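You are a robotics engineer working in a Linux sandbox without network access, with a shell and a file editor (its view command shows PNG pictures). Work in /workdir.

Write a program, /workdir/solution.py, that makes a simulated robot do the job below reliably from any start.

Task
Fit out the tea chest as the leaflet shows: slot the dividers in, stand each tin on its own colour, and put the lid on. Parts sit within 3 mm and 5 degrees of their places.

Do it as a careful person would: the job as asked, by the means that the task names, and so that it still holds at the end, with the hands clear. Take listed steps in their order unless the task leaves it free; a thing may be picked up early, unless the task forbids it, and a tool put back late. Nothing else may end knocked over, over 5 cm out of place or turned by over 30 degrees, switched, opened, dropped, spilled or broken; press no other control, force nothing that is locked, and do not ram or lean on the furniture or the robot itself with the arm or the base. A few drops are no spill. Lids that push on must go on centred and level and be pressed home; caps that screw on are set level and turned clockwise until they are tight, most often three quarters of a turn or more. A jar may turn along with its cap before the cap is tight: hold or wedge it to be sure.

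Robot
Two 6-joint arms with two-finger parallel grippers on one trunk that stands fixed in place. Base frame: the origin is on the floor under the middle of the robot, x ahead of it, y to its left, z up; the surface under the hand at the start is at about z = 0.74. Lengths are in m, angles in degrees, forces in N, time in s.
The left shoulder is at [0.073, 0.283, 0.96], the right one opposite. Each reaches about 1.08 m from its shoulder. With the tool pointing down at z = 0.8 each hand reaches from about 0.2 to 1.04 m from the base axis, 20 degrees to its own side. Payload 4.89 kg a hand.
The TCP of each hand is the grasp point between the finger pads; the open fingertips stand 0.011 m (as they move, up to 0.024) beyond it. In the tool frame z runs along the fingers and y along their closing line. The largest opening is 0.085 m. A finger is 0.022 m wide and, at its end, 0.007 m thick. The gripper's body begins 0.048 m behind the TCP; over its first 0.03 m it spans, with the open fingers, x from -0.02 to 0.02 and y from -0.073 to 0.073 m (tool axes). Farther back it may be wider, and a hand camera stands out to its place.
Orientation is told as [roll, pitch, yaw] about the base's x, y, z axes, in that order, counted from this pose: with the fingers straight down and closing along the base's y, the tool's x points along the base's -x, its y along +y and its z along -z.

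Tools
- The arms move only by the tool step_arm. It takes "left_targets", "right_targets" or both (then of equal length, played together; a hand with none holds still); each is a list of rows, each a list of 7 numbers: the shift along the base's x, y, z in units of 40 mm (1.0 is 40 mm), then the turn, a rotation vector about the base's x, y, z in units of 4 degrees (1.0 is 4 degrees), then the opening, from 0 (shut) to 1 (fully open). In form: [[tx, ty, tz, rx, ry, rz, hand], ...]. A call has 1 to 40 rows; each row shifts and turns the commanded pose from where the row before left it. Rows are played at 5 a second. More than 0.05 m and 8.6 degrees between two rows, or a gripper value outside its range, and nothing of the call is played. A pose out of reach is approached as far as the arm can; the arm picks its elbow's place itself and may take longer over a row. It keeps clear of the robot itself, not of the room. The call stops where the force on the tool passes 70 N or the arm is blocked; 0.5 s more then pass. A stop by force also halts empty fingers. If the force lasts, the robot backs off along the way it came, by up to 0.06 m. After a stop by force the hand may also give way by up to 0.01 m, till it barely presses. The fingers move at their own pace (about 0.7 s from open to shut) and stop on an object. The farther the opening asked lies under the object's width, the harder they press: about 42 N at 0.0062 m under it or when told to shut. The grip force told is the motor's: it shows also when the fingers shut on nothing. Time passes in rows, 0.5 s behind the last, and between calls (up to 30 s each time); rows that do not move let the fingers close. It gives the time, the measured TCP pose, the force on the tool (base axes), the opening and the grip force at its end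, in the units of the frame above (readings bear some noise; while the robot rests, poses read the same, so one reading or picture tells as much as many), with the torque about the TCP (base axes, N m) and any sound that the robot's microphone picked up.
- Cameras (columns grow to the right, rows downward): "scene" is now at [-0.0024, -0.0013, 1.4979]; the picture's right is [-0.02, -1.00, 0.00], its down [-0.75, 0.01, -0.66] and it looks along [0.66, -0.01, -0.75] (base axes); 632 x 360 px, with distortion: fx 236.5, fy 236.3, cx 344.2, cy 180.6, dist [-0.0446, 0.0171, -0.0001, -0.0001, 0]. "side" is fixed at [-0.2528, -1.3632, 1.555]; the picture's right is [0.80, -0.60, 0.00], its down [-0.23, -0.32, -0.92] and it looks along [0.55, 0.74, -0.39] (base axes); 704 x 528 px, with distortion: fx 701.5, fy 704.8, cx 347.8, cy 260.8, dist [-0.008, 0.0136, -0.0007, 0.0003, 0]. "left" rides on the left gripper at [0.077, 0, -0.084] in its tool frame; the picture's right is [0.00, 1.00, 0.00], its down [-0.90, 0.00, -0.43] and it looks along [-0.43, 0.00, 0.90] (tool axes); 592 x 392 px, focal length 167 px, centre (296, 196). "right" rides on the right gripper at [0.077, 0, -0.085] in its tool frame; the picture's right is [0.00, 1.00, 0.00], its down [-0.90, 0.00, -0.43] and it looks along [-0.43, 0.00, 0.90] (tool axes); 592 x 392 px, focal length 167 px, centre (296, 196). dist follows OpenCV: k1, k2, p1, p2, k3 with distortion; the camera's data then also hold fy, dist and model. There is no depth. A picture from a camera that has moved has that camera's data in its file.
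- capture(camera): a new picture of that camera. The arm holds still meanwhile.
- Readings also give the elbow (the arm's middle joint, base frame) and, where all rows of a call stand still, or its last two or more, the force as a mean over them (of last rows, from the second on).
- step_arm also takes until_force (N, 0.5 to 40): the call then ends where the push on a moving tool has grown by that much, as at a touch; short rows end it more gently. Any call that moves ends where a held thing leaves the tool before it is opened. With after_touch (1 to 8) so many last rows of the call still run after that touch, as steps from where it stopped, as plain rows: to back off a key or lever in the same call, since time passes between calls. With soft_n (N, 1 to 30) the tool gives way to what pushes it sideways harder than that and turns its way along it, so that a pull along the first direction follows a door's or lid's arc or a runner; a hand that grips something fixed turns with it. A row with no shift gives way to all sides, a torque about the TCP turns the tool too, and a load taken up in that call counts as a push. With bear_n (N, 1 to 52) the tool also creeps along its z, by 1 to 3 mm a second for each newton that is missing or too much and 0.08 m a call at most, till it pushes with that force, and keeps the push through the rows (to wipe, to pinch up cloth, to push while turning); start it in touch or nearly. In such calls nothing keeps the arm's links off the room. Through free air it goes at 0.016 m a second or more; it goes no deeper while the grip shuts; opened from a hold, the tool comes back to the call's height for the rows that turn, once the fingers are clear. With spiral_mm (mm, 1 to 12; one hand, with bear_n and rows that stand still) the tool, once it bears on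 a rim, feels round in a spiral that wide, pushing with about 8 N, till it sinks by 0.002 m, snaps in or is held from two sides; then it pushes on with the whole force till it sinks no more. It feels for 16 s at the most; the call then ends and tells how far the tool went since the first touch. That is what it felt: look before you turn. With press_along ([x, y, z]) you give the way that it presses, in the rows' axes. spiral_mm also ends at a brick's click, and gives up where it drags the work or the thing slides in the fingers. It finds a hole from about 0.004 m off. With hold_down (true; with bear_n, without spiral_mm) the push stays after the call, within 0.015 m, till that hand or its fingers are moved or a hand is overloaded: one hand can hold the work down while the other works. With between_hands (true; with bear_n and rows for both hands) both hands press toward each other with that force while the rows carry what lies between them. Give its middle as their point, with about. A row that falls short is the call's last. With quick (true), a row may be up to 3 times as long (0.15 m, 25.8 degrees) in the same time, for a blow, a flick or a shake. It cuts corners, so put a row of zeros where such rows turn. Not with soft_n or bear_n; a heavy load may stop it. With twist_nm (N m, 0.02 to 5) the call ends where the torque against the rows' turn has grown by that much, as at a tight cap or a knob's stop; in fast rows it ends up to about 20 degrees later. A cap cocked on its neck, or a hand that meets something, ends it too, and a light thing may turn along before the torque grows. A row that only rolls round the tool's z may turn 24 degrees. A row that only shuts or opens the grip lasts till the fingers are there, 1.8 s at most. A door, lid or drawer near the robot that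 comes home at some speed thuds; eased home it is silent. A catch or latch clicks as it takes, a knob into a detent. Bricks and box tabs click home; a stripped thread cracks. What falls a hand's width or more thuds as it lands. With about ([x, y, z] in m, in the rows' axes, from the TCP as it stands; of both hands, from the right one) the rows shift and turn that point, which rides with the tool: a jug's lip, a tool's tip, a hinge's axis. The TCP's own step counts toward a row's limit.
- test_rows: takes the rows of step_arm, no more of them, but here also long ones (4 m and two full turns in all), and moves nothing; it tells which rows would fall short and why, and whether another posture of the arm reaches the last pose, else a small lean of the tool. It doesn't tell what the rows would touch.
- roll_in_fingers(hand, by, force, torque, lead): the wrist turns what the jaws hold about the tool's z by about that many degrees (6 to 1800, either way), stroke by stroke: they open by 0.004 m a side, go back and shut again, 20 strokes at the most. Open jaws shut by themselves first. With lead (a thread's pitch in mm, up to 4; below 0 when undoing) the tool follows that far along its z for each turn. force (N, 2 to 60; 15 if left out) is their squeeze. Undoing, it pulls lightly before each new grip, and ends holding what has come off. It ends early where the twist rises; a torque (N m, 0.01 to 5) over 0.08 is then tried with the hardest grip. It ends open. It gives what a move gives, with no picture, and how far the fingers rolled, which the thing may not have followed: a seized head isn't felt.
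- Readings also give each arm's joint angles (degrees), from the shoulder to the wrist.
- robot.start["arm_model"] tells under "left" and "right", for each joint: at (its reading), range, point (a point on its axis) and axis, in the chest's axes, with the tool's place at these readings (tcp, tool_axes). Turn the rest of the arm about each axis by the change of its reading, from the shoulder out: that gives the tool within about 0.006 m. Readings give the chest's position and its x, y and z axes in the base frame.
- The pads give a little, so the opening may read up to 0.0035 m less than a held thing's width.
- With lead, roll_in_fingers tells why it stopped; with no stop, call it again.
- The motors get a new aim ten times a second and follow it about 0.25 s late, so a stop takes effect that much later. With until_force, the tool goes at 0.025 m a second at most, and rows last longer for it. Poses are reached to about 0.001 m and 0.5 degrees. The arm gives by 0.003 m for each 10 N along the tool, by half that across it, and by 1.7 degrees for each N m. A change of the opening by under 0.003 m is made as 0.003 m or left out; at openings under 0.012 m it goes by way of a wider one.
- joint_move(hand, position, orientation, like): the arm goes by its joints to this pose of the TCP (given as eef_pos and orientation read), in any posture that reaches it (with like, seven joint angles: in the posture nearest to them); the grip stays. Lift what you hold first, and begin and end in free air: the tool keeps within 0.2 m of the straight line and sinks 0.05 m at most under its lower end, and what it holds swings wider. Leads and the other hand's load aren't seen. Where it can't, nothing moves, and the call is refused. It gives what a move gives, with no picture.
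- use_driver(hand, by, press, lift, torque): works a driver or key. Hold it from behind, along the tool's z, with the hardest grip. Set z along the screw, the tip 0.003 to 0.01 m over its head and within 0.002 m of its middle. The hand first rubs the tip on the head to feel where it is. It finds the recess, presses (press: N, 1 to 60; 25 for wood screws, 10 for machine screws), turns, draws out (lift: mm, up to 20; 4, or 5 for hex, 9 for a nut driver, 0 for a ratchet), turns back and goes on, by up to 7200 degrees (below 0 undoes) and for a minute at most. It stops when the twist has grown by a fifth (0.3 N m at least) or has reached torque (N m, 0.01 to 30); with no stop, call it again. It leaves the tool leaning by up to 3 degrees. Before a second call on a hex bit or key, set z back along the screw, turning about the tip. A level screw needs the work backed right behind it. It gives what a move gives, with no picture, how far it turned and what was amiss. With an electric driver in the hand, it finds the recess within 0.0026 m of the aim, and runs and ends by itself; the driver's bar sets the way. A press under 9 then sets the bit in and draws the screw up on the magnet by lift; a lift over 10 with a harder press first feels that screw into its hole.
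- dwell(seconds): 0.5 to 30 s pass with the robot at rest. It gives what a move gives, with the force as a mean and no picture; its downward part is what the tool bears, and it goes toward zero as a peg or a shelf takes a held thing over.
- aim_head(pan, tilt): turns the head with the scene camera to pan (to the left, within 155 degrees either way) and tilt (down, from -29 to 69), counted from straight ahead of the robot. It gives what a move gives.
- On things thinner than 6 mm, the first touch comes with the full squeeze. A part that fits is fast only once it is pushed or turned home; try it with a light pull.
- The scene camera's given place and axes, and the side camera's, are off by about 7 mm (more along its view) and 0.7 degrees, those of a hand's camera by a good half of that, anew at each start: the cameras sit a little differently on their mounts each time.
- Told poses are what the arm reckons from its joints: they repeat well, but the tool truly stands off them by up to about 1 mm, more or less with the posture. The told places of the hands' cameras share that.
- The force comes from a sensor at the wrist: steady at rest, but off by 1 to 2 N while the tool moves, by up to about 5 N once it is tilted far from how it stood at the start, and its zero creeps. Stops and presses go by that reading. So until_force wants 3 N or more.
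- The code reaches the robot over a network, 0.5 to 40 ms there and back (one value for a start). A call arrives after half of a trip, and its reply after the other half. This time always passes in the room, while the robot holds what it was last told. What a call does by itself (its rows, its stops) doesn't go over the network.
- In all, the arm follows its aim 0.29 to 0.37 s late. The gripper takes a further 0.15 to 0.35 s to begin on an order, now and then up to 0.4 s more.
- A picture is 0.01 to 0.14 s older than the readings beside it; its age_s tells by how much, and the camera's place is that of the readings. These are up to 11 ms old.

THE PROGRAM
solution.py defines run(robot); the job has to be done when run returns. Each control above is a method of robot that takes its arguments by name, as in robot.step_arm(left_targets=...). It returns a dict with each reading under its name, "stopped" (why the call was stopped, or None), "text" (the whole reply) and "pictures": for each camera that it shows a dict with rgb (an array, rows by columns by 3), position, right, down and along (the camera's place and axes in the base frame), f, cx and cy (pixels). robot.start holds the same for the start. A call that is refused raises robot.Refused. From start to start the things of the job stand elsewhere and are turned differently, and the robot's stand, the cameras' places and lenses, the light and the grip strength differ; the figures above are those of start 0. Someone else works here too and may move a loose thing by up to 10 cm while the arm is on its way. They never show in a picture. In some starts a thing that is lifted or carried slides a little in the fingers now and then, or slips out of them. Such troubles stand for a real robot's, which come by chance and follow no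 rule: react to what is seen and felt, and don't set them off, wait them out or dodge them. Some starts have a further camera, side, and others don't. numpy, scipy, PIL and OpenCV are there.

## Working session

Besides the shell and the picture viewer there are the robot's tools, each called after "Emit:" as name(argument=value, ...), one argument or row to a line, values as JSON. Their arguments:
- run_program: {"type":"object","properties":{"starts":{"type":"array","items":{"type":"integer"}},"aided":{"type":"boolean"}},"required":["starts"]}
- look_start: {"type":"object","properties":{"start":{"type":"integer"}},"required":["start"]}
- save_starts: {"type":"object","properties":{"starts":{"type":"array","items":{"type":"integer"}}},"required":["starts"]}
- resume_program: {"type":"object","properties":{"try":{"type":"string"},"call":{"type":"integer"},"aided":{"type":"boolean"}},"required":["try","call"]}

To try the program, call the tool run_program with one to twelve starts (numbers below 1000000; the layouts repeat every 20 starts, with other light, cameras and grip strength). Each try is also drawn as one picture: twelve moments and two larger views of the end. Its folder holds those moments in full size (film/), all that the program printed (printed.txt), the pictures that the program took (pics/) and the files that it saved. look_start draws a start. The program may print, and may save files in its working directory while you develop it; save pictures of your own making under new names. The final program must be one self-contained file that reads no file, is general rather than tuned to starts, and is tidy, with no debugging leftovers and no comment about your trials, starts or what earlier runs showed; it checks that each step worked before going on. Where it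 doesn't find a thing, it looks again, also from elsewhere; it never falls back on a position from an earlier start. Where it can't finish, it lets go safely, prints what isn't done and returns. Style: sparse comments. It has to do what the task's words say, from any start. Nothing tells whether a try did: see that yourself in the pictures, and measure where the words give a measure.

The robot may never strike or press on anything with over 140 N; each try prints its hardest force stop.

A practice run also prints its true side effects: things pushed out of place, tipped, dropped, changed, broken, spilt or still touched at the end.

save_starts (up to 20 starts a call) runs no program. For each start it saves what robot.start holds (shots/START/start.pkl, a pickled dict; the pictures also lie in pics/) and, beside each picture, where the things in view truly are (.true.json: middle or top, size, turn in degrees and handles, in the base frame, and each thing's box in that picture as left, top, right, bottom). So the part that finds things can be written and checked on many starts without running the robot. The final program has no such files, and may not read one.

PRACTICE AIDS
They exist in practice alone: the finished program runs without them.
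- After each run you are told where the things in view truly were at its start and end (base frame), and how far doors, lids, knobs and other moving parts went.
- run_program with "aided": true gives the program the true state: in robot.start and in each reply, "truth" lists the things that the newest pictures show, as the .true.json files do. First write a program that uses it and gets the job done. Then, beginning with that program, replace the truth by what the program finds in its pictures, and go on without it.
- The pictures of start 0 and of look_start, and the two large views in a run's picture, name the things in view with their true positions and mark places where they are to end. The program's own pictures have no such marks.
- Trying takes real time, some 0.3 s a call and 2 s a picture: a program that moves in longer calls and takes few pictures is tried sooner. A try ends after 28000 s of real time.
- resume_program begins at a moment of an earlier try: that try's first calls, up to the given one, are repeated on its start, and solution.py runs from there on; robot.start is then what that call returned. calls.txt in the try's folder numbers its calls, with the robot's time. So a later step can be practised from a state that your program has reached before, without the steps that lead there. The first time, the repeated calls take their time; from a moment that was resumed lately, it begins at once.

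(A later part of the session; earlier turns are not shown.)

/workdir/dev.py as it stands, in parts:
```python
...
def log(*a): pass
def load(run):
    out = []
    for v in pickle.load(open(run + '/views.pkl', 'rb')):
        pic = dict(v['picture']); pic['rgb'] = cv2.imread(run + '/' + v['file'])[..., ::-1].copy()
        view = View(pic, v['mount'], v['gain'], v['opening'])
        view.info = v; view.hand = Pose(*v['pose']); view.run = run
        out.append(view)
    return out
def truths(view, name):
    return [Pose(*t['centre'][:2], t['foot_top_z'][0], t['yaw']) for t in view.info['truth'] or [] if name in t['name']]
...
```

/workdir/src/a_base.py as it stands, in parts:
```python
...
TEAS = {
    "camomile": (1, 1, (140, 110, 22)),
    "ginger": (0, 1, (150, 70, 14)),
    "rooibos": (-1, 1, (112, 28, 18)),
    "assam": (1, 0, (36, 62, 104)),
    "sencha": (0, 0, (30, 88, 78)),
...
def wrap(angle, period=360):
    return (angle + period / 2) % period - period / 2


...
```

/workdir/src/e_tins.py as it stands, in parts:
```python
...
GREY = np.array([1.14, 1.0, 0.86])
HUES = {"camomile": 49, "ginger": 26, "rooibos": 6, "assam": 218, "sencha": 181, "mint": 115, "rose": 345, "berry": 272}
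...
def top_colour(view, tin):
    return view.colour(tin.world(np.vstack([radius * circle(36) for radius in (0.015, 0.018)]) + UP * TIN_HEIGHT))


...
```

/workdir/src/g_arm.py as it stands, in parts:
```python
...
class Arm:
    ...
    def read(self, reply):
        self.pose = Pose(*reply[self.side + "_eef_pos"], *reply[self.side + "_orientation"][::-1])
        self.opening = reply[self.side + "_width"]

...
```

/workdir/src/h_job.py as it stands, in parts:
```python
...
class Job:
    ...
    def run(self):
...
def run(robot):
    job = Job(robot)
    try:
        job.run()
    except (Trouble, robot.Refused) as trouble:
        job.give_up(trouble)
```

```bash
cd /workdir && sed -n 1,300p src/h_job.py
```

```text
# ---------------------------------------------------------------- the job

CARRY = 0.085
FINGER_HALF_WIDTH, FINGER_THICKNESS, TIP_THICKNESS = 0.011, 0.013, 0.007
WRIST = (0, 0, 0.242)
# The forearm passes left of the wrist, and a window sill stands out from the wall.
WRIST_TO_WALL = 0.238
MAX_YAW = 125
TIN_OPENING, CELL_OPENING = 0.056, 0.052


def finger_room(hand, opening, tins):
    """The least gap between the fingers and the tins, seen from above."""
    if not tins:
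        return 1.0
    level = np.abs(Pose(hand.x, hand.y, yaw=hand.yaw).local([tin.place for tin in tins]))
    along = np.maximum(level[:, 0] - FINGER_HALF_WIDTH - 0.0003 * abs(hand.pitch), 0)
    across = np.maximum(level[:, 1] - opening / 2 - FINGER_THICKNESS, 0)
    return np.hypot(along, across).min() - TIN_RADIUS


def agree(one, other, distance, angle):
    return one.apart(other) < distance and abs(wrap(one.yaw - other.yaw)) < angle


class Job:
    def __init__(self, robot):
        self.robot = robot
        self.left, self.right = Arm(robot, "left"), Arm(robot, "right")
        self.arm, self.wall = self.left, None
        self.chest = self.lid = None
        self.names, self.tins = {}, {}
        self.slots, self.teas, self.closed = [], [], False
        self.lead = np.zeros(3)

    # ------------------------------------------------------------ getting about

    @property
    def table(self):
        return self.arm.table

    def park(self, arm):
        arm.asked_opening = MAX_OPENING
        y = 0.3 if arm is self.left else -0.33
        arm.travel(Pose(0.47, y, self.table + 0.27), self.table + 0.16)

    def work_with(self, arm):
        if arm is not self.arm:
            self.park(self.arm)
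        self.arm, self.chest = arm, self.chest.but(z=arm.table)

    def look_from(self, eye):
        hand = eye_at(eye)
        if self.arm is self.left and self.wall:
            hand = hand.but(y=hand.y - max(hand.world(WRIST)[1] + WRIST_TO_WALL - self.wall, 0))
        self.arm.travel(hand, min(hand.z, self.table + 0.12))
        return self.arm.look()

    def withdraw(self):
        """Sets what the hand holds back where it was taken, and rises clear of everything."""
        arm = self.arm
        if arm.load:
            arm.travel(arm.taken_at.raised(0.05), arm.taken_at.z + CARRY, stride=0.02)
            arm.feel(arm.taken_at.raised(-0.01), force=6)
        if not arm.asked_opening:
            arm.set_opening(arm.opening + 0.01)
        arm.move(arm.aim.but(z=max(arm.aim.z, self.table + 0.14)), stride=0.02, rest=0)

    # ------------------------------------------------------------ the chest

    def chest_box(self):
        return box(self.chest, *CHEST_HALF, RIM)

    def see_chest(self, view, others=(), slack=0.0):
        """Whether the view shows the chest; notes its pose, unless that has changed by less than the slack."""
        pose, support = fit_pose([view], chest_model(self.slots, self.teas, others), self.chest)
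        log("chest", pose, support)
        if support > 0.6 and not agree(pose, self.chest, slack, slack * 500):
            self.chest = pose
        return support > 0.6

    def find_chest(self):
        tag("find chest")
        for dx, dy, height in ((-0.07, 0, 0.26), (-0.12, 0, 0.36), (0, 0.1, 0.32), (0, -0.1, 0.32)):
            view = self.look_from(Pose(self.chest.x + dx, self.chest.y + dy, self.table + height))
            pose, score = search_chest(view, self.chest, 0.16, self.teas)
            log("NOTE search chest", pose, score)
            if score > 0.6:
                self.chest = pose
                if self.see_chest(view):
                    return
        raise Setback("the chest isn't to be seen")

    def hover(self, place, load, slack=0.0):
        """Brings the hand to place(), a pose that follows the chest, and makes sure of the chest from there."""
        for _ in range(3):
            self.arm.travel(place(), place().z, stride=0.025)
            view = self.arm.look()
            if self.see_chest(view, load(self.arm.pose), slack):
                return view
            self.find_chest()
        raise Setback("the chest isn't to be seen from the hand")

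    def look_down_on_chest(self):
        for _ in range(3):
            view = self.look_from(self.chest.but(yaw=wrap(self.chest.yaw, 90)) * Pose(-0.01, 0, 0.24))
            if self.see_chest(view):
                return view
            self.find_chest()
        raise Setback("the chest isn't to be seen from above")

    def calibrate(self):
        """Finds how the hand's camera sits, from five views of the empty chest."""
        tag("calib")
        views, chests = [], []
        for back, height, yaw, pitch in ((0.06, 0.22, 0, 0), (0.06, 0.18, 70, 0), (0, 0.22, 0, 15),
                                         (0.06, 0.18, -70, 0), (0.11, 0.15, 0, -22)):
            view = self.look_from(self.chest.but(yaw=yaw) * Pose(-back, 0, height, pitch=pitch))
            view.remount(np.zeros(6))
            self.chest, score = search_chest(view, self.chest, 0.14)
            views.append(view)
            chests.append(fit_pose([view], chest_model(), self.chest, ("x", "y", "z", "yaw"))[0])
        mount, chest, support = calibrate(views, chests)
        log("mount", mount, chest, support)
        if support < 0.8:
            raise Setback("the views of the chest don't agree")
        self.arm.mount, self.arm.gain, self.arm.table = mount, white_balance(views, chest), chest.z
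        self.chest = chest
        self.names = self.names or read_patches(views, chest)

    # ------------------------------------------------------------ dividers

    def right_views(self):
        for x, dy, height in ((0.53, -0.25, 0.28), (0.63, -0.25, 0.3), (0.45, -0.1, 0.3), (0.55, -0.4, 0.3)):
            self.arm.asked_opening = MAX_OPENING
            eye = Pose(x, self.chest.y + dy, self.table + height)
            yield self.look_from(eye), Pose(x + 0.08, eye.y, self.table + TRAY_FLOOR)

    def see_lid(self, view, near, avoid=()):
        pose, score = search_lid(view, near, 0.2, avoid)
        pose, support = fit_pose([view], lid_model, pose)
        log("lid", pose, score, support)
        if score > 0.35 and support > 0.5:
            self.lid = pose
        return score > 0.35 and support > 0.5

    def find_divider(self, kind):
        tag("find divider", kind)
        for view, near in self.right_views():
            self.see_lid(view, near, [self.chest_box()])
            avoid = [self.chest_box()] + ([box(self.lid, *LID_HALF, LID_HEIGHT)] if self.lid else [])
            pose, score = search_divider(view, kind, near, 0.2, avoid)
            log("search divider", pose, score)
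            if score > 0.6:
                return fit_pose([view], divider_model(kind), pose, ("y", "yaw"), (3, 2))[0]
        raise Setback(f"no {kind} divider is to be seen")

    def measure_divider(self, kind, divider):
        """Looks at a standing divider from close above."""
        self.arm.asked_opening = 0.014
        for _ in range(3):
            self.arm.travel(divider.raised(0.075), self.table + 0.11)
            view = self.arm.look()
            divider, support = fit_pose([view], divider_model(kind), divider, ("y", "yaw"))
            divider, clearness = find_end(view, kind, divider)
            log("divider", divider, support, clearness)
            if support < 0.45 or clearness < 0.06:
                break
            if divider.apart(self.arm.pose) < 0.012:
                return divider
        raise Setback(f"the {kind} divider isn't where it was seen")

    def lid_side(self, divider):
        """1 or -1 if the lid is close to the divider's left or right, else 0."""
        if self.lid is None:
            return 0
        outline = divider.local(self.lid.world(edge_rectangle(0 * UP, LID_HALF, count=100, part=1)[:, :3]))
        gap = min(outline[np.abs(outline[:, 0]) < 0.015, 1], key=abs, default=1.0)
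        log("gap", gap)
        return np.sign(gap) if abs(gap) < 0.025 else 0

    def nudge_lid(self, divider, side):
        """Slides the lid aside with a fingertip, to make room for the finger next to the divider."""
        arm = self.arm
        arm.asked_opening = 0.004
        start = divider.but(z=self.lid.z + LID_HEIGHT - 0.004 + tip_depth(0.004))
        arm.move(start.raised(0.008))
        if not arm.feel(start, force=6):
            arm.feel(start * Pose(y=side * (0.0205 - 0.002 - TIP_THICKNESS)), force=8, stride=0.002)
        arm.move(start.raised(0.002), stride=0.004, rest=0)

    def take_divider(self, kind):
        """Returns the divider's pose in the hand."""
        arm, divider = self.arm, self.find_divider(kind)
        tag("divider pre", kind)
        divider = self.measure_divider(kind, divider)
        side = self.lid_side(divider)
        if side:
            self.nudge_lid(divider, side)
            divider = self.measure_divider(kind, divider)
            arm.set_opening(0.01)
        grasp = divider.raised(DIVIDER_HEIGHT + 0.004)
        aside = grasp * Pose(y=-side * 0.001)
        arm.move(aside.raised(0.034))
        if arm.feel(aside.raised(0.012), grasp, force=8):
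            raise Setback(f"the fingers met something beside the {kind} divider")
        if not arm.grip(DIVIDER_THICKNESS, 0.0025):
            raise Setback(f"the fingers missed the {kind} divider")
        held = ~arm.pose * divider
        arm.move(grasp.raised(0.02), stride=0.007, rest=0)
        return Pose(held.x, 0, held.z)

    def divider_at(self, slot, held, inward=0.0, height=0.0, pitch=0.0):
        """The hand's pose that has the divider's near lower corner so far from its home."""
        home, half = slot_pose(self.chest, slot), DIVIDER_LENGTH[slot[0]] / 2
        return home.but(yaw=wrap(home.yaw, 180)) * Pose(inward - half, 0, height, pitch=pitch) * Pose(half) * ~held

    def level_divider(self, slot, held):
        """Rests the divider on the chest's wall, which levels it in the fingers and tells how low it hangs."""
        arm, (kind, x, y, yaw) = self.arm, slot
        wall = (kind, *(np.sign([x, y]) * np.add(LINER_HALF, LIP_HALF) / 2), yaw)
        tag("divider level", kind)
        self.hover(lambda: self.divider_at(wall, held, height=CARRY - FLOOR), lambda hand: [divider_box(hand * held, kind)])
        rest = self.divider_at(wall, held, height=RIM - FLOOR)
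        if not arm.feel(rest.raised(-0.012), force=10, stride=0.003):
            raise Setback(f"the {kind} divider didn't come to rest on the chest's wall")
        log("hangs", rest.z - arm.pose.z)
        return held.raised(rest.z - arm.pose.z)

    def ease_home(self, home):
        """Jiggles a divider that has caught at a crossing; tells whether it is home."""
        arm = self.arm
        for x, y in ((-1, 0), (1, 0), (0, -1), (0, 1)):
            log("short of home", arm.pose.z - home.z)
            if not 0.0025 < arm.pose.z - home.z < 0.02:
                break
            aside = home * Pose(0.0012 * x, 0.0012 * y)
            arm.move(aside.but(z=arm.pose.z + 0.005), stride=0.004, rest=1)
            arm.feel(aside.raised(0.008), home.raised(-0.005), force=12, stride=0.002)
        return arm.pose.z - home.z <= 0.0025

    def insert_divider(self, slot, held):
        """The near end goes in first; the far end is then drawn back over the rim till it drops into its slot."""
        arm, kind, depth = self.arm, slot[0], RIM - FLOOR
        for _ in range(3):
            held = self.level_divider(slot, held)
            tag("divider hover", kind)
            arm.move(arm.aim.raised(0.012), stride=0.008, rest=0)
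            view = self.hover(lambda: self.divider_at(slot, held, -0.018, depth + 0.012),
                              lambda hand: [divider_box(hand * held, kind)], 0.0015)
            seen, clearness = find_end(view, kind, arm.pose * held, 0.014)
            log("in hand", ~arm.pose * seen, held, clearness)
            if clearness > 0.06:
                held = ~arm.pose * seen
            arm.move(self.divider_at(slot, held, 0.0015, depth + 0.005, -3), stride=0.012)
            way = ((0.0015, depth - 0.005, -3), (0.0015, depth - 0.005, -1), (-0.0005, depth - 0.0052, -0.7),
                   (-0.002, depth - 0.0055, -0.5), (0, depth - 0.008), (0, depth - 0.018), (0, -0.005))
            arm.feel(*(self.divider_at(slot, held, *stop) for stop in way), force=12, stride=0.0015)
            if self.ease_home(self.divider_at(slot, held)):
                arm.set_opening(0.014)
                arm.move(arm.aim.but(z=self.table + 0.11), rest=0)
                return
            log("NOTE divider not home")
            arm.move(arm.aim.but(z=self.table + CARRY - held.z), stride=0.005)
        raise Setback(f"the {kind} divider doesn't go into its slots")

    def slot_is_filled(self, slot):
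        tag("divider check", slot[0])
        for turn in (45, -45):
            view = self.look_from(self.chest.but(yaw=wrap(self.chest.yaw, 90) + turn) * Pose(-0.09, 0, 0.19))
            home = slot_pose(self.chest, slot)
            pose, support = fit_pose([view], divider_model(slot[0], True), home, ("y", "yaw"), (3, 2))
            log("slot", slot, ~home * pose, support)
            if support > 0.5 and agree(pose, home, 0.0025, 2):
                return True
        return False

    def fit_divider(self, slot):
        self.insert_divider(slot, self.take_divider(slot[0]))
        if not self.slot_is_filled(slot):
            raise Setback(f"the {slot[0]} divider doesn't show in its slots")
        self.slots.append(slot)

    # ------------------------------------------------------------ tins

    def note_tins(self, view, near, half):
        """Notes the tins that a view shows outside the chest."""
        for tin in search_discs(view, near.but(z=self.table + 0.003), half):
            if outside(tin.place, [self.chest_box()]):
                tea, tin, match = identify(view, tin, self.names)
                if tea not in self.teas and match > (0.65 if tea in self.tins else 0.45):
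                    self.tins[tea] = tin

    def survey_tins(self, tea):
        tag("tin survey")
        self.arm.asked_opening = MAX_OPENING
        for x, y, height in ((0.58, 0.26, 0.36), (0.68, 0.26, 0.3), (0.46, 0.2, 0.3), (0.55, 0, 0.36)):
            eye = Pose(x, self.chest.y + y, self.table + height)
            self.note_tins(self.look_from(eye), eye.but(x=x + 0.05), 0.3)
            if tea in self.tins:
```

```bash
cd /workdir && sed -n 300,600p src/h_job.py; cat dig.py dev.py
```

```text
            if tea in self.tins:
                return
        raise Setback(f"the {tea} tin isn't to be seen")

    def see_tin(self, view, tea, near, half):
        """The pose of this tea's tin, if the view shows it standing near there."""
        for tin in search_discs(view, near, half) + [near]:
            if tea in teas_like(top_colour(view, tin)):
                tin, support = fit_pose([view], tin_model, tin, ("x", "y"), (3, 2, 2))
                read, tin, match = identify(view, tin, self.names)
                log("tin", tea, read, tin, support, match)
                if read == tea and support > 0.5 and match > 0.75:
                    return tin
        return None

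    def find_tin(self, tea):
        """The tin's pose and a view from straight above it."""
        if tea not in self.tins:
            self.survey_tins(tea)
        tin = self.tins[tea]
        tag("tin first", tea)
        self.arm.asked_opening = TIN_OPENING
        for _ in range(3):
            view, near = self.look_from(tin.but(yaw=-90).raised(0.205)), tin
            self.note_tins(view, near, 0.13)
            self.tins.pop(tea, None)
            tin = self.see_tin(view, tea, near, 0.11)
            if tin is None:
                break
            if tin.apart(near) < 0.015:
                return tin, view
        raise Setback(f"the {tea} tin isn't where it was seen")

    def plan_grip(self, tea, tin):
        """The hand's pose at the tin and its turn on the way to the cell, with room for the fingers and the forearm."""
        cell = cell_pose(self.chest, tea)
        placed = [cell_pose(self.chest, other) for other in self.teas]
        others = placed + [pose for pose in self.tins.values() if pose.apart(tin) > 0.04]
        best, best_cost = None, np.inf
        for pitch in (0, 6, -6, 12, -12, 18, -18, 25, -25):
            for yaw in range(-MAX_YAW, MAX_YAW + 1, 5):
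                grasp = Pose(tin.x, tin.y, tin.z + TIN_HEIGHT + 0.005 + 0.00015 * abs(pitch), yaw, pitch)
                cost = abs(pitch) * 3 + abs(yaw) / 4 + 5e4 * max(0.005 - finger_room(grasp, TIN_OPENING, others), 0)
                if grasp.world(WRIST)[1] > self.wall - WRIST_TO_WALL:
                    continue
                for left_over in (0, 20, -20, 45, -45, 90, -90):
                    if cost + 10 * abs(left_over) >= best_cost:
                        break
                    release = cell.but(yaw=wrap(yaw + cell.yaw - tin.yaw + left_over), pitch=pitch)
                    total = cost + 10 * abs(left_over) + abs(release.yaw) / 4
                    total += 2e5 * max(0.003 - finger_room(release, CELL_OPENING, placed), 0)
                    if abs(release.yaw) <= MAX_YAW and total < best_cost:
                        best, best_cost = (grasp, release.yaw - yaw), total
        if best is None:
            raise Trouble(f"the {tea} tin stands too near the wall")
        log("grip", *best, best_cost)
        return best

    def grip_tin(self, tea, grasp):
        self.arm.move(grasp.raised(0.026), rest=1)
        if self.arm.feel(grasp, force=6):
            raise Setback(f"the fingers met something beside the {tea} tin")
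        if not self.arm.grip(2 * TIN_RADIUS - 0.001, 0.004):
            raise Setback(f"the fingers missed the {tea} tin")

    def release_tin(self, tea, release):
        """Lowers the held tin to the floor of its cell and lets go; returns the hand's pose there."""
        arm = self.arm
        arm.feel(release.raised(0.002), force=5, stride=0.005)
        if arm.pose.z - release.z > 0.02:
            raise Setback(f"the {tea} tin doesn't go into its cell")
        arm.move(release.but(z=arm.pose.z + 0.001))
        arm.feel(arm.aim.raised(-0.012), force=4, stride=0.002)
        log("short of home", arm.pose.z - release.z)
        released = arm.pose.but(z=release.z)
        arm.set_opening(CELL_OPENING)
        arm.move(arm.aim.raised(0.03), stride=0.015, rest=0)
        return released

    def move_tin(self, tea):
        """Takes the tin from where it stands to its cell; returns the pose in which the hand let go."""
        arm, (tin, above) = self.arm, self.find_tin(tea)
        grasp, spin = self.plan_grip(tea, tin)
        tag("tin pre", tea)
        arm.travel(grasp.raised(0.032), self.table + 0.105)
        view = arm.look()
        again = self.see_tin(view, tea, tin, 0.11)
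        if again is None or not agree(again, tin, 0.006, 5):
            if again:
                self.tins[tea] = again
            raise Setback(f"the {tea} tin has been moved")
        grip = ~tin * grasp
        tin, support = fit_pose([above, view], tin_model, tin, ("x", "y", "z"), (3, 2, 2))
        log("tin joint", tin, support)
        self.grip_tin(tea, tin * grip)
        held = (~arm.pose * tin).but(y=0)
        turn = tin.yaw + spin - self.chest.yaw

        def release():
            return Pose(*self.lead) * cell_pose(self.chest, tea) * Pose(yaw=turn) * ~held

        tag("tin hover", tea)
        self.hover(lambda: release().raised(CARRY - FLOOR), lambda hand: tin_boxes(hand * held), 0.002)
        arm.move(release().raised(0.066))
        return self.release_tin(tea, release())

    def stand_tin(self, tea):
        """Stands the tin in its cell, then takes it again just as it was let go till it is in the middle."""
        self.teas = [other for other in self.teas if other != tea]
        hand = self.move_tin(tea)
        self.teas.append(tea)
        for limit, trust in ((0.0016, 0.4), (0.0016, 0), (0.002, 0), (0.0024, 0)):
            tag("tin check", tea)
            view, cell = self.look_down_on_chest(), cell_pose(self.chest, tea)
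            tin = self.see_tin(view, tea, cell, 0.012)
            log("check", tea, tin and (~cell * tin).but(yaw=wrap(tin.yaw - cell.yaw)))
            if tin and agree(tin, cell, 0.0035, 2):
                self.lead += trust * (cell.place - tin.place)
            if tin and agree(tin, cell, limit, limit * 1600):
                return
            if tin is None or not agree(tin, cell, 0.005, 10):
                break
            self.arm.travel(hand.raised(0.03), self.table + 0.105)
            self.grip_tin(tea, hand)
            held = ~self.arm.pose * tin.but(yaw=cell.yaw + wrap(tin.yaw - cell.yaw))
            self.arm.move(hand.raised(0.004), stride=0.004, rest=0)
            hand = self.release_tin(tea, cell * ~held)
        self.tins[tea] = tin or cell
        raise Setback(f"the {tea} tin isn't in the middle of its cell")

    def misplaced_tins(self):
        tag("tin audit")
        view, misplaced = self.look_down_on_chest(), []
        for tea in TEAS:
            cell = cell_pose(self.chest, tea)
            tin = self.see_tin(view, tea, cell, 0.012)
            log("audit", tea, tin and (~cell * tin).but(yaw=wrap(tin.yaw - cell.yaw)))
            if tin is None or not agree(tin, cell, 0.0026, 4.5):
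                self.tins[tea] = tin or cell
                misplaced.append(tea)
        return misplaced

    # ------------------------------------------------------------ the lid

    def find_lid(self):
        tag("find lid")
        for view, near in self.right_views():
            if self.see_lid(view, near, [self.chest_box()]) or self.see_lid(view, self.chest.raised(RIM)):
                return
        raise Setback("the lid isn't to be seen")

    def take_lid(self):
        """Returns the lid's pose in the hand."""
        arm = self.arm
        self.find_lid()
        grip = Pose(z=KNOB_TOP + 0.003, yaw=-wrap(self.chest.yaw - self.lid.yaw, 180) / 2 - self.lid.yaw)
        arm.asked_opening = 0.05
        tag("lid pre")
        arm.travel((self.lid * grip).raised(0.035), self.table + 0.14)
        lid, support = measure_lid(arm.look(), self.lid)
        log("lid", lid, support)
        if support < 0.6:
            raise Setback("the lid has been moved")
        arm.move((lid * grip).raised(0.026), rest=1)
        if arm.feel(lid * grip, force=6):
            raise Setback("the fingers met something beside the knob")
        if not arm.grip(0.021, 0.006):
            raise Setback("the fingers missed the knob")
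        held = ~arm.pose * lid
        arm.move(arm.aim.raised(0.02), stride=0.007, rest=0)
        return held

    def lid_is_home(self, seat):
        """Presses on the knob, whose height tells whether the lid is down all round."""
        arm, tip = self.arm, KNOB_TOP + tip_depth(0)
        tag("lid check")
        lid, support = measure_lid(self.look_from(Pose(seat.x - 0.06, seat.y, self.table + 0.26)), seat)
        log("check lid", ~seat * lid, support)
        if support < 0.5 or not agree(lid, seat, 0.003, 2):
            return False
        knob = Pose(lid.x, lid.y, seat.z + tip)
        arm.asked_opening = 0.004
        arm.move(knob.raised(0.025))
        arm.feel(knob.raised(-0.008), force=15, stride=0.003)
        high = arm.pose.z - knob.z
        log("NOTE knob", high)
        arm.move(knob.raised(0.05), rest=0)
        return high < 0.0025

    def put_lid_on(self):
        arm, held = self.arm, self.take_lid()
        yaw = (arm.pose * held).yaw

        def seat():
            return self.chest.but(yaw=yaw + wrap(self.chest.yaw - yaw, 180)).raised(SHOULDER)

        tag("lid beside")
        self.hover(lambda: seat().but(y=self.chest.y - 0.24, z=self.table + CARRY) * ~held,
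                   lambda hand: [box(hand * held, *LID_HALF, LID_HEIGHT)], 0.003)
        tag("lid hover")
        arm.move(seat().but(z=self.table + CARRY) * ~held, stride=0.02)
        lid, support = measure_lid(arm.look(), arm.pose * held)
        log("in hand", ~(arm.pose * held) * lid, support)
        if support > 0.5:
            held = ~arm.pose * lid
        arm.move(seat().raised(0.035) * ~held, stride=0.01)
        arm.feel(seat().raised(-0.01) * ~held, force=20, stride=0.003)
        log("short of home", (arm.pose * held).z - seat().z)
        arm.set_opening(0.05)
        arm.move(arm.aim.raised(0.04), stride=0.015, rest=0)
        if not self.lid_is_home(seat()):
            raise Setback("the lid doesn't sit home")

    # ------------------------------------------------------------ all of it

    def attempt(self, step, *arguments):
        for _ in range(5):
            try:
                return step(*arguments)
            except Setback as setback:
                log("SETBACK", setback)
                last = setback
                self.withdraw()
                if isinstance(setback, Slip):
                    tag("slip")
                    self.arm.asked_opening = MAX_OPENING
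                    self.arm.move(self.arm.aim.but(z=self.table + 0.2))
                    self.arm.look()
        raise Trouble(last)

    def get_ready(self):
        self.chest = search_chest(View(self.robot.start["pictures"]["scene"]), Pose(0.62, 0, self.table), 0.3)[0]
        self.left.move(self.left.aim.but(y=min(self.left.aim.y, 0.3)), rest=0)
        self.park(self.right)
        self.attempt(self.calibrate)
        self.wall, clearness = search_wall(self.look_from(Pose(0.55, 0.3, self.table + 0.33)), self.table)
        log("wall", self.wall, clearness)
        self.work_with(self.right)
        self.attempt(self.calibrate)

    def stand_tins(self):
        self.attempt(self.look_down_on_chest)
        misplaced = list(TEAS)
        for _ in range(3):
            for tea in misplaced:
                self.attempt(self.stand_tin, tea)
            misplaced = self.attempt(self.misplaced_tins)
            if not misplaced:
                return
        self.teas = [tea for tea in self.teas if tea not in misplaced]
        raise Trouble("not all tins stay in their places")

    def run(self):
        self.get_ready()
        for slot in SLOTS:
            self.attempt(self.fit_divider, slot)
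        self.work_with(self.left)
        self.stand_tins()
        self.work_with(self.right)
        self.attempt(self.look_down_on_chest)
        self.attempt(self.put_lid_on)
        self.closed = True
        self.park(self.right)

    def give_up(self, reason):
        left_over = [f"a {slot[0]} divider" for slot in SLOTS if slot not in self.slots]
        left_over += [f"the {tea} tin" for tea in TEAS if tea not in self.teas] + ["the lid"] * (not self.closed)
        print(f"Stopped: {reason}. Not in place: {', '.join(left_over) or 'nothing'}.")
        try:
            self.withdraw()
            self.park(self.arm)
        except (Trouble, self.robot.Refused) as trouble:
            print(f"The hand isn't clear: {trouble}.")


def run(robot):
    job = Job(robot)
    try:
        job.run()
    except (Trouble, robot.Refused) as trouble:
        job.give_up(trouble)
from dev import *
import re
for run in sys.argv[1:]:
    L=open(run+'/log.txt').read().split('\n')
    print('==',run)
    prev=None; n=0; checks=[]
    for l in L:
        m=re.match(r'   (\d+) [lr] ',l)
        if m: n=int(m.group(1))
        if 'SETBACK' in l or 'Trouble' in l and 'raise' not in l or 'Error' in l or 'NOTE' in l: print('  ',l[:150])
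        if m and 'stopped' in l and 'TOUCH' not in l: print('  ',l[:330])
        if 'HELD' in l:
            m=re.search(r"'(.*?)', <(.*?) \|.*'tilt', (\S+)\)",l)
            cur=(m.group(1),np.array(m.group(2).split(),float),float(m.group(3))) if m else None
            if prev and cur and prev[0]==cur[0] and n-prev[3]<4 and (np.linalg.norm(prev[1]-cur[1])>2.5): print('   slide at',n,prev[:3],'->',cur)
            if prev and not cur and n-prev[3]<4: print('   lost at',n,prev[:3])
            prev=cur and (*cur,n)
        m=re.search(r'short of home (\S+)',l)
        if m and abs(float(m.group(1)))>0.0015: print('  ',l)
        m=re.search(r'\] check (\w+) (.*)',l)
        if m:
            if 'None' in l: checks.append(m.group(1)[:3]+':None')
            else:
                v=[float(a) for a in re.findall(r'-?\d+\.\d+',m.group(2))]
                checks.append('%s:%.1f/%.0f'%(m.group(1)[:3],np.hypot(v[0],v[1]),v[3]))
    print('   checks',' '.join(checks))
    vs=pickle.load(open(run+'/views.pkl','rb')); T={}
    for v in vs:
        if v['tag'][0] in('tin audit',): T={t['name']:t for t in v['truth'] or []}
    if 'tea chest' in T:
        c=T['tea chest']; c=Pose(*c['centre'][:2],.74,c['yaw'])
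        print('   true',' '.join('%.1f/%.0f'%(1000*Pose(*T[k+' tin']['centre']).apart(cell_pose(c,k)),wrap(T[k+' tin']['yaw']-c.yaw)) for k in TEAS if k+' tin' in T))
import glob, pickle, cv2, numpy as np, sys, json
G = {}
src = ''.join(open(f).read() for f in sorted(glob.glob('/workdir/src/[a-y]_*.py')))
exec(compile(src, 'sol', 'exec'), globals())
np.set_printoptions(precision=4, suppress=True, linewidth=200)
Pose.__repr__ = lambda p: "<%.1f %.1f %.1f | %.1f %.1f %.1f>" % (*(p.place * 1000), *p.values[3:])
def log(*a): pass
def load(run):
    out = []
    for v in pickle.load(open(run + '/views.pkl', 'rb')):
        pic = dict(v['picture']); pic['rgb'] = cv2.imread(run + '/' + v['file'])[..., ::-1].copy()
        view = View(pic, v['mount'], v['gain'], v['opening'])
        view.info = v; view.hand = Pose(*v['pose']); view.run = run
        out.append(view)
    return out
def truths(view, name):
    return [Pose(*t['centre'][:2], t['foot_top_z'][0], t['yaw']) for t in view.info['truth'] or [] if name in t['name']]
def ray(view, u, v):
    p = view.picture
    xy = np.array([(u - p['cx'] + .5) / p['f'], (v - p['cy'] + .5) / p.get('fy', p['f'])]); x0 = xy.copy()
    if p.get('dist') is not None:
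        for _ in range(20):
            r2 = (xy ** 2).sum(); xy = x0 / (1 + p['dist'][0] * r2 + p['dist'][1] * r2 ** 2)
    return np.r_[xy, 1] @ view.axes
def onz(view, u, v, z):
    d = ray(view, u, v); return view.eye + d * (z - view.eye[2]) / d[2]
def start(s): return pickle.load(open(f'/workdir/shots/{s}/start.pkl', 'rb'))
def run_names(vs):
  cal=[v for v in vs if v.info['tag'][0]=='calib' and v.info['side']=='left']
  later=[v for v in vs if v.info['tag'][0].startswith('tin')]
  for v in cal: v.remount(later[0].info['mount'])
  chest=fit_pose(cal[:5],chest_model(),truths(cal[0],'tea chest')[0],('x','y','z','yaw'))[0]
  return read_patches(cal[:5],chest)
```

```bash
cd /workdir && ls runs | tail -20; grep -h "left the tool" runs/01[3-5]*/log.txt | cut -c1-330; tail -45 runs/015_start20/log.txt | cut -c1-250
```

```text
012_start8
012_start9
013_start4
013_start8
014_start10
014_start11
014_start12
014_start13
014_start14
014_start15
014_start16
014_start8
015_start11
015_start17
015_start18
015_start19
015_start20
015_start21
015_start22
015_start23
   56 r 4r [0.5744, -0.1253, 0.8068] [0.2, 0.0, 0.0] w 0.0 18.1 F [0.8, -0.7, -1.0] [0.09, 0.11, -0.02] stopped in row 1 (right hand): the held thing left the tool; the commanded pose is now the measured one ERR 0.0 0.0 0.0 0.0 0.0 0.0
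<run_path>.Setback: the right arm was stopped: stopped in row 1 (right hand): the held thing left the tool; the commanded pose is now the measured one
   278 l 27r [0.5523, 0.2567, 0.8865] [0.0, 0.2, -109.0] w 0.0075 1.7 F [-0.2, 0.0, 0.0] [-0.02, -0.03, 0.01] stopped in row 5 (left hand): the held thing left the tool; the commanded pose is now the measured one
   348 r 2r [0.6231, 0.0066, 0.905] [0.0, 0.0, -0.1] w 0.004 0.1 F [-0.5, 0.1, 0.2] [-0.02, -0.07, -0.01] stopped in row 2 (right hand): the held thing left the tool; the commanded pose is now the measured one ERR 0.0 0.0 0.0 0.0 0.0 0.0
[348 666s] SETBACK the right arm was stopped: stopped in row 2 (right hand): the held thing left the tool; the commanded pose is now the measured one
   370 r 2r [0.6138, -0.0142, 0.9114] [0.1, -0.2, 0.3] w 0.004 0.1 F [-0.4, 0.4, 0.0] [-0.05, -0.04, -0.02] stopped in row 2 (right hand): the held thing left the tool; the commanded pose is now the measured one ERR 0.0 0.0 0.0 0.0 0.0 0.0
[370 715s] SETBACK the right arm was stopped: stopped in row 2 (right hand): the held thing left the tool; the commanded pose is now the measured one
   395 r 14r [0.614, -0.0928, 0.8921] [0.2, -0.1, 0.0] w 0.0 25.9 F [-0.2, 0.8, 0.2] [-0.13, -0.02, -0.02] stopped in row 6 (right hand): the held thing left the tool; the commanded pose is now the measured one
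   38 r 19r [0.6968, -0.0906, 0.8605] [0.0, 0.2, 6.9] w 0.0 21.6 F [0.8, 0.3, 0.3] [-0.01, 0.1, 0.01] stopped in row 6 (right hand): the held thing left the tool; the commanded pose is now the measured one
[381 735s] lid <828.7 43.0 744.4 | -170.6 0.0 0.0> 0.17 0.366
[381 735s] lid <609.9 -21.2 783.0 | -170.8 0.0 0.0> 0.3527 0.7852
   382 r 12r [0.6097, -0.0214, 0.8853] [0.0, 0.0, 0.0] w 0.0504 0.0 F [0.2, 0.1, 0.5] [-0.02, 0.03, -0.02] ERR -0.2 -0.2 0.3 -0.2 0.0 0.0
[383 740s] lid <608.4 -14.1 775.9 | -170.9 0.6 4.1> 0.4747
[383 740s] SETBACK the lid has been moved
   384 r 1r [0.6097, -0.0213, 0.8852] [0.0, 0.0, 0.0] w 0.0504 0.0 F [0.1, 0.2, 0.3] [-0.03, 0.01, -0.02] ERR -0.2 -0.1 0.2 -0.2 0.0 0.0
   385 r 11r [0.6073, -0.2645, 0.9368] [0.0, 0.0, 0.0] w 0.0851 0.0 F [-0.3, 0.6, 0.4] [-0.09, -0.01, -0.03] ERR 0.3 -0.1 0.4 0.0 0.0 0.0
[386 744s] lid <853.5 -1.3 744.4 | -169.6 0.0 0.0> 0.0775 0.375
[386 744s] lid <606.6 -15.0 783.0 | -80.9 0.0 0.0> 0.3363 0.5322
   387 r 6r [0.7074, -0.265, 0.957] [0.0, 0.0, 0.0] w 0.0851 0.0 F [-0.3, 0.4, 0.6] [-0.07, -0.05, -0.01] ERR 0.4 -0.6 0.6 0.0 0.0 0.0
[388 749s] lid <828.1 47.6 744.4 | -170.7 0.0 0.0> 0.1713 0.3526
[388 749s] lid <610.2 -21.3 783.0 | -170.8 0.0 0.0> 0.3555 0.763
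   389 r 12r [0.6106, -0.0218, 0.8844] [0.0, 0.0, 0.0] w 0.0504 0.1 F [-0.4, 0.0, 0.9] [0.01, -0.06, -0.01] ERR 0.4 -0.5 -0.6 -0.2 0.0 0.0
[390 755s] lid <613.9 -14.2 775.2 | -170.9 0.0 0.0> 0.7829
   391 r 2r [0.6137, -0.0147, 0.868] [0.0, 0.0, 0.0] w 0.0504 0.1 F [-0.4, 0.4, 0.7] [-0.06, -0.05, -0.01] ERR -0.2 -0.5 -0.2 -0.1 0.0 0.0
   392 r 7r [0.6138, -0.0141, 0.8421] [0.0, 0.0, 0.0] w 0.0504 0.1 F [-0.4, 0.2, 0.6] [-0.04, -0.05, 0.0] ERR -0.1 0.1 -0.1 -0.1 0.0 0.0
   393 r 3r [0.6138, -0.0143, 0.8422] [0.0, 0.0, 0.0] w 0.0256 32.1 F [0.1, -0.2, 0.8] [0.01, -0.19, -0.06] ERR -0.1 -0.1 0.0 -0.1 0.0 0.0
        HELD ('glazed lid', <0.2 0.3 -36.2 | -171.0 0.0 0.0>, 'tilt', 0)
   394 r 3r [0.614, -0.0145, 0.8617] [0.0, 0.0, 0.0] w 0.0256 31.7 F [-0.1, 0.6, -1.9] [-0.08, 0.0, -0.03] ERR 0.1 -0.3 -0.5 -0.1 0.0 0.0
      TRUTH glazed lid ([0.614, -0.014, 0.826], -171.0, 0)
        HELD ('glazed lid', <0.0 0.5 -35.7 | -171.0 0.0 0.0>, 'tilt', 0)
   395 r 14r [0.614, -0.0928, 0.8921] [0.2, -0.1, 0.0] w 0.0 25.9 F [-0.2, 0.8, 0.2] [-0.13, -0.02, -0.02] stopped in row 6 (right hand): the held thing left the tool; the commanded pose is now the measured one
      TRUTH oolong tin ([0.543, 0.03, 0.777], -171.0, 2)
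      TRUTH glazed lid ([0.616, -0.037, 0.82], -171.0, 10)
[395 763s] SETBACK a part slipped out of the right hand
   396 r 3r [0.614, -0.0929, 0.8921] [0.2, -0.1, 0.0] w 0.0101 0.1 F [0.1, 0.6, 0.4] [-0.1, 0.02, -0.01] ERR 0.0 -0.1 0.0 0.0 0.0 0.0
   397 r 1r [0.614, -0.0929, 0.8921] [0.2, -0.1, 0.0] w 0.0101 0.0 F [-0.1, 0.8, 0.5] [-0.13, 0.0, -0.01] ERR 0.0 -0.1 0.0 0.0 0.0 0.0
   398 r 4r [0.6134, -0.0931, 0.9408] [0.2, -0.3, 0.0] w 0.0851 0.1 F [-0.6, 0.9, 0.5] [-0.13, -0.07, -0.02] ERR -0.6 -0.3 0.4 0.0 -0.2 0.0
   400 r 8r [0.6069, -0.265, 0.9363] [0.1, 0.2, 0.0] w 0.0851 0.1 F [-0.1, 0.9, 0.3] [-0.13, -0.01, -0.02] ERR -0.1 -0.6 -0.1 0.0 0.2 0.1
[401 770s] lid <642.9 -219.4 744.4 | -80.4 0.0 0.0> 0.195 0.2067
[401 770s] lid <617.1 -43.6 783.0 | -171.3 0.0 0.0> 0.3449 0.4973
   402 r 6r [0.7073, -0.2647, 0.9563] [0.1, 0.2, 0.0] w 0.0851 0.1 F [-0.5, 0.5, 0.1] [-0.09, -0.06, -0.02] ERR 0.3 -0.3 -0.1 0.0 0.2 0.1
[403 775s] lid <656.6 -216.5 744.4 | -80.4 0.0 0.0> 0.2209 0.2042
[403 775s] lid <618.2 -35.5 783.0 | -175.4 0.0 0.0> 0.3026 0.4
   404 r 10r [0.5271, -0.1146, 0.9562] [0.1, 0.2, 0.0] w 0.0851 0.0 F [0.0, 0.4, 0.5] [-0.05, 0.0, -0.02] ERR 0.1 -0.2 -0.2 0.0 0.2 0.1
[405 781s] lid <650.2 -238.3 744.4 | -80.5 0.0 0.0> 0.2492 0.4
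[405 781s] lid <611.3 -31.7 783.0 | -83.6 0.0 0.0> 0.4636 0.5217
   406 r 8r [0.6115, -0.0319, 0.885] [0.1, 0.0, 43.7] w 0.05 0.0 F [-0.4, 0.5, 0.6] [-0.08, -0.07, -0.02] ERR 0.2 -0.2 -0.0 -0.1 0.0 0.1
[407 786s] lid <607.0 -30.2 778.5 | -79.4 4.7 3.1> 0.6707
   408 r 2r [0.6045, -0.0364, 0.8708] [1.9, -5.2, 47.8] w 0.05 0.1 F [-0.4, 0.7, 0.7] [-0.11, -0.04, -0.03] ERR 0.1 -0.1 -0.4 -0.0 0.2 0.0
   409 r 7r [0.6051, -0.0364, 0.8521] [2.0, -5.2, 47.8] w 0.0504 0.1 F [-0.2, 0.1, 1.5] [-0.03, -0.02, -0.02] stopped in row 7 (right hand): TOUCH ERR 0.7 -0.1 0.1 -0.0 0.2 0.1
[409 790s] SETBACK the fingers met something beside the knob
   410 r 2r [0.6041, -0.0365, 0.8801] [1.9, -5.2, 47.8] w 0.05 0.1 F [-0.2, 0.4, 0.3] [-0.06, -0.02, -0.04] ERR -0.3 -0.2 -0.3 -0.0 0.2 0.0
   411 r 1r [0.6042, -0.0364, 0.8801] [1.9, -5.2, 47.8] w 0.05 0.1 F [-0.1, 0.3, 0.2] [-0.04, -0.02, -0.04] ERR -0.2 -0.1 -0.3 -0.0 0.2 0.0
   412 r 15r [0.4702, -0.3305, 1.0102] [0.1, 0.0, 0.0] w 0.0851 0.1 F [-0.1, 0.8, 0.4] [-0.11, 0.0, -0.02] ERR 0.2 -0.5 -0.2 0.0 0.0 0.1
```

```bash
cd /workdir && cat t13.py; grep -n "SETBACK\|rose" runs/015_start18/log.txt | cut -c1-200 | head -40
```

```text
from dev import *
from multiprocessing import Pool
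def one(run):
  T=[];vs=load(run); names=run_names(vs)
  for v in vs:
    tg=v.info['tag']
    if tg[0] not in('tin first','tin survey'): continue
    c=truths(v,'tea chest')
    near=Pose(v.eye[0]+(.05 if tg[0]=='tin survey' else 0),v.eye[1],.743)
    for d in search_discs(v,near,.3 if tg[0]=='tin survey' else .13):
      if c and not outside(d.place,[box(c[0],*CHEST_HALF,RIM)]): continue
      tea,p,m=identify(v,d,names)
      true=[k for k in TEAS for t in truths(v,k+' tin') if t.apart(d)<.008]
      T.append((round(m,2),tg[0],tea,true,run[-7:],v.info['n']))
  return T
T=sum(Pool(2).map(one,sys.argv[1:]),[])
for k in('tin first','tin survey'):
  good=[t for t in T if t[1]==k and [t[2]]==t[3]]; print(k,len(good),np.percentile([t[0] for t in good],[0,2,10,50]))
print('wrong',[t for t in T if t[3] and [t[2]]!=t[3]])
print('false',sorted([t for t in T if not t[3]],key=lambda t:-t[0])[:6])
505:[295 561s] tin rose rose <742.6 325.4 743.3 | -86.0 0.0 0.0> 0.9444 0.9606
508:[297 568s] tin rose rose <743.3 326.1 743.3 | -86.0 0.0 0.0> 0.7794 0.9513
514:        HELD ('rose tin', <-0.4 0.3 -33.2 | -120.8 0.1 -0.1>, 'tilt', 0)
516:      TRUTH rose tin ([0.559, -0.011, 0.853], -92.0, 0)
517:        HELD ('rose tin', <-0.1 0.0 -32.8 | -121.3 0.5 -0.2>, 'tilt', 0)
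520:      TRUTH rose tin ([0.559, -0.011, 0.842], -92.0, 0)
521:        HELD ('rose tin', <0.0 -0.2 -33.3 | -121.3 0.5 -0.2>, 'tilt', 0)
523:      TRUTH rose tin ([0.559, -0.011, 0.778], -92.0, 0)
524:        HELD ('rose tin', <-0.1 -0.1 -33.5 | -121.3 -0.0 -0.2>, 'tilt', 0)
526:        HELD ('rose tin', <0.0 -0.5 -33.4 | -121.3 -0.1 -0.2>, 'tilt', 0)
528:      TRUTH rose tin ([0.559, -0.011, 0.776], -92.0, 0)
529:        HELD ('rose tin', <-0.1 -0.3 -33.3 | -121.3 -0.0 -0.2>, 'tilt', 0)
535:[311 591s] check rose None
536:[311 591s] SETBACK the rose tin isn't in the middle of its cell
539:[314 596s] tin rose rose <559.1 -11.8 748.3 | -92.0 0.0 0.0> 1.0 0.9572
542:[316 599s] tin rose rose <559.4 -11.0 748.3 | -92.0 0.0 0.0> 0.7887 0.9236
547:        HELD ('rose tin', <-1.5 0.1 -34.8 | -56.8 0.2 -0.2>, 'tilt', 0)
549:      TRUTH rose tin ([0.557, -0.011, 0.852], -91.0, 0)
550:        HELD ('rose tin', <-1.5 0.1 -34.9 | -56.3 0.4 -0.4>, 'tilt', 0)
553:      TRUTH rose tin ([0.557, -0.011, 0.841], -91.0, 0)
554:        HELD ('rose tin', <-1.6 -0.1 -35.0 | -56.3 0.4 -0.4>, 'tilt', 0)
556:      TRUTH rose tin ([0.557, -0.011, 0.778], -91.0, 0)
557:        HELD ('rose tin', <-1.9 0.3 -34.2 | -56.3 0.4 -0.4>, 'tilt', 0)
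559:        HELD ('rose tin', <-1.6 0.2 -35.0 | -56.3 0.4 -0.4>, 'tilt', 0)
561:        HELD ('rose tin', <-1.6 0.2 -34.9 | -56.3 0.4 -0.4>, 'tilt', 0)
563:      TRUTH rose tin ([0.557, -0.011, 0.776], -91.0, 0)
564:        HELD ('rose tin', <-1.9 0.1 -34.9 | -56.3 0.4 -0.4>, 'tilt', 0)
570:[330 619s] tin rose rose <558.8 -12.5 748.3 | -91.0 0.0 0.0> 1.0 0.9414
571:[330 619s] check rose <-1.3 -1.4 0.0 | 0.4 0.0 0.0>
576:        HELD ('rose tin', <-1.2 0.6 -34.1 | -56.1 0.4 -0.3>, 'tilt', 0)
578:      TRUTH rose tin ([0.558, -0.011, 0.78], -91.0, 0)
579:        HELD ('rose tin', <-1.3 0.7 -33.7 | -56.1 0.4 -0.3>, 'tilt', 0)
581:      TRUTH rose tin ([0.558, -0.012, 0.778], -92.0, 0)
582:        HELD ('rose tin', <-2.0 -0.0 -33.6 | -56.6 0.4 -0.3>, 'tilt', 0)
584:        HELD ('rose tin', <-2.2 0.4 -33.5 | -56.6 0.4 -0.3>, 'tilt', 0)
586:      TRUTH rose tin ([0.559, -0.013, 0.776], -92.0, 0)
587:        HELD ('rose tin', <-1.2 -0.3 -34.0 | -56.6 0.4 -0.3>, 'tilt', 0)
593:[342 636s] check rose None
594:[342 636s] SETBACK the rose tin isn't in the middle of its cell
597:[345 641s] tin rose rose <559.5 -13.5 748.3 | -91.0 0.0 0.0> 0.9861 0.9532
```

```bash
cd /workdir && cat > t16.py <<'E'
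from dev import *
from multiprocessing import Pool
def one(run):
  T=[]
  try: vs=load(run)
  except Exception as e: return T
  for v in vs:
    tg=v.info['tag']
    if tg[0] not in('tin first','tin survey','tin check','tin audit','tin pre'): continue
    for k in TEAS:
      for t in truths(v,k+' tin'):
        if np.hypot(t.x-v.eye[0],t.y-v.eye[1])>(.3 if tg[0]=='tin survey' else .13): continue
        if tg[0]=='tin pre' and k!=tg[1]: continue
        c=top_colour(v,t)
        if c is None: continue
        h,s,val=cv2.cvtColor(np.float32([[c/GREY]]),cv2.COLOR_RGB2HSV)[0,0]
        T.append((k,tg[0],run[-11:],v.info['n'],h,s*val,val,*c))
  return T
T=sum(Pool(4).map(one,sys.argv[1:]),[])
pickle.dump(T,open('v/cols.pkl','wb'))
for k in TEAS:
  A=np.array([t[4:] for t in T if t[0]==k])
  h=wrap(A[:,0]-HUES.get(k,0))
  print(k,len(A),'hue',np.percentile(h,[0,1,10,50,90,99,100]).round(0),'chroma',np.percentile(A[:,1],[0,1,10,50,90,99,100]).round(0),'val',np.percentile(A[:,2],[0,1,50,99,100]).round(0))
print([t for t in T if t[0]=='rose' and (t[5]<14 or abs(wrap(t[4]-345))>25)][:10])
E
nproc; python3 t16.py runs/01[2-5]_*
```

```text
2
camomile 312 hue [-6. -3. -2.  0.  3.  4.  5.] chroma [ 50.  58.  70. 102. 132. 145. 151.] val [ 71.  77. 146. 172. 179.]
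ginger 304 hue [-7. -7. -4.  2.  4.  6.  6.] chroma [ 51.  63.  76. 112. 136. 151. 157.] val [ 51.  65. 138. 167. 179.]
rooibos 291 hue [-7. -5. -2.  2.  6.  7.  8.] chroma [ 46.  48.  63.  83. 101. 117. 129.] val [ 59.  65. 107. 161. 178.]
assam 296 hue [-3. -3. -1.  2.  4.  5.  6.] chroma [ 23.  29.  38.  65.  84. 100. 111.] val [ 35.  39. 116. 161. 165.]
sencha 287 hue [-13. -13.  -5.   4.   9.  10.  11.] chroma [ 22.  28.  39.  61.  78.  98. 105.] val [ 44.  47. 106. 142. 156.]
mint 248 hue [-21. -21. -10.  -1.   8.  18.  20.] chroma [24. 24. 33. 43. 54. 64. 68.] val [ 40.  47.  89. 130. 138.]
oolong 293 hue [-178. -163. -145.  -58.   41.  171.  180.] chroma [ 0.  0.  1.  3.  7. 11. 15.] val [  7.  10.  41.  91. 107.]
rose 228 hue [-52. -38. -30.  -5.   8.  16.  16.] chroma [19. 23. 30. 37. 45. 51. 52.] val [ 57.  60. 122. 174. 191.]
berry 228 hue [-13. -12.  -8.   0.  14.  24.  31.] chroma [15. 16. 27. 36. 49. 61. 67.] val [ 25.  36.  87. 135. 139.]
[('rose', 'tin check', '/012_start5', 270, np.float32(315.8147), np.float32(37.437973), np.float32(144.24211), np.float32(164.436), np.float32(106.80414), np.float32(115.56188)), ('rose', 'tin check', '/012_start6', 273, np.float32(316.0929), np.float32(30.244345), np.float32(151.6567), np.float32(172.88863), np.float32(121.412346), np.float32(123.44845)), ('rose', 'tin check', '/012_start7', 285, np.float32(316.02203), np.float32(26.829758), np.float32(158.42186), np.float32(180.60092), np.float32(131.5921), np.float32(130.08136)), ('rose', 'tin check', '/012_start7', 300, np.float32(308.8756), np.float32(21.824112), np.float32(151.48695), np.float32(172.69513), np.float32(129.66284), np.float32(127.50237)), ('rose', 'tin check', '/012_start8', 264, np.float32(317.75607), np.float32(36.013527), np.float32(147.04694), np.float32(167.6335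), np.float32(111.03341), np.float32(117.29478)), ('rose', 'tin check', '/012_start8', 280, np.float32(315.0988), np.float32(33.113647), np.float32(145.43562), np.float32(165.79662), np.float32(112.321976), np.float32(117.90832)), ('rose', 'tin check', '014_start10', 289, np.float32(314.81088), np.float32(31.269318), np.float32(152.3052), np.float32(173.62793), np.float32(121.03589), np.float32(124.344345)), ('rose', 'tin check', '014_start10', 307, np.float32(315.53815), np.float32(27.66864), np.float32(131.19456), np.float32(149.5618), np.float32(103.525925), np.float32(106.665146)), ('rose', 'tin audit', '014_start10', 309, np.float32(315.88788), np.float32(29.251389), np.float32(143.23102), np.float32(163.28336), np.float32(113.97963), np.float32(116.517365)), ('rose', 'tin audit', '014_start10', 313, np.float32(308.9707), np.float32(40.237137), np.float32(154.34741), np.float32(175.95605), np.float32(114.110275), np.float32(127.565094))]
```

```bash
cd /workdir && cat > t17.py <<'E'
from dev import *
files=[]
for run in sys.argv[1:]:
  vs=pickle.load(open(run+'/views.pkl','rb')); L=open(run+'/log.txt').read().split('\n')
  for v in vs:
    if v['tag'][0]=='lid beside':
      l=[x for x in L if x.startswith('[%d '%v['n']) and 'chest' in x]
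      print(run,v['file'],round(v['pose'][3]),l[0][-60:] if l else '')
E
python3 t17.py runs/01[45]_*
```

```text
runs/014_start10 w325_r.png -2 [325 588s] chest <655.0 102.9 740.0 | -93.6 0.0 0.0> 0.6341
runs/014_start12 w327_r.png -2 [327 594s] chest <571.1 9.3 740.3 | -91.6 0.0 0.0> 0.9474
runs/014_start13 w352_r.png 1 [352 642s] chest <611.8 -22.2 740.1 | -98.9 0.0 0.0> 0.8667
runs/014_start14 w401_r.png 5 [401 705s] chest <650.0 60.3 740.0 | -82.7 0.0 0.0> 1.0
runs/014_start15 w373_r.png 10 [373 678s] chest <665.9 -5.5 739.3 | -90.9 0.0 0.0> 0.98
runs/014_start16 w331_r.png 3 [331 608s] chest <556.7 -12.6 740.8 | -88.8 0.0 0.0> 0.96
runs/014_start8 w364_r.png -3 [364 638s] chest <645.6 31.5 740.5 | -95.9 0.0 0.0> 0.7619
runs/015_start11 w332_r.png -3 [332 644s] chest <515.8 106.3 740.3 | -101.5 0.0 0.0> 0.963
runs/015_start17 w337_r.png 0 [337 645s] chest <623.8 6.2 738.9 | -95.8 0.0 0.0> 0.8627
runs/015_start17 w363_r.png 0 [363 696s] chest <623.8 5.9 738.9 | -95.8 0.0 0.0> 0.88
runs/015_start19 w349_r.png 2 [349 676s] chest <566.4 -2.6 740.9 | -87.1 0.0 0.0> 0.8085
runs/015_start20 w359_r.png -41 [359 694s] chest <612.9 -14.6 740.4 | -171.3 0.0 0.0> 0.9859
runs/015_start22 w358_r.png 43 [358 688s] chest <643.3 3.5 739.6 | 172.2 0.0 0.0> 0.0
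runs/015_start22 w385_r.png -135 [385 738s] chest <644.2 3.4 739.6 | 172.1 0.0 0.0> 0.7941
runs/015_start23 w378_r.png 2 [378 698s] chest <632.6 -11.4 740.0 | -91.2 0.0 0.0> 0.9512
```

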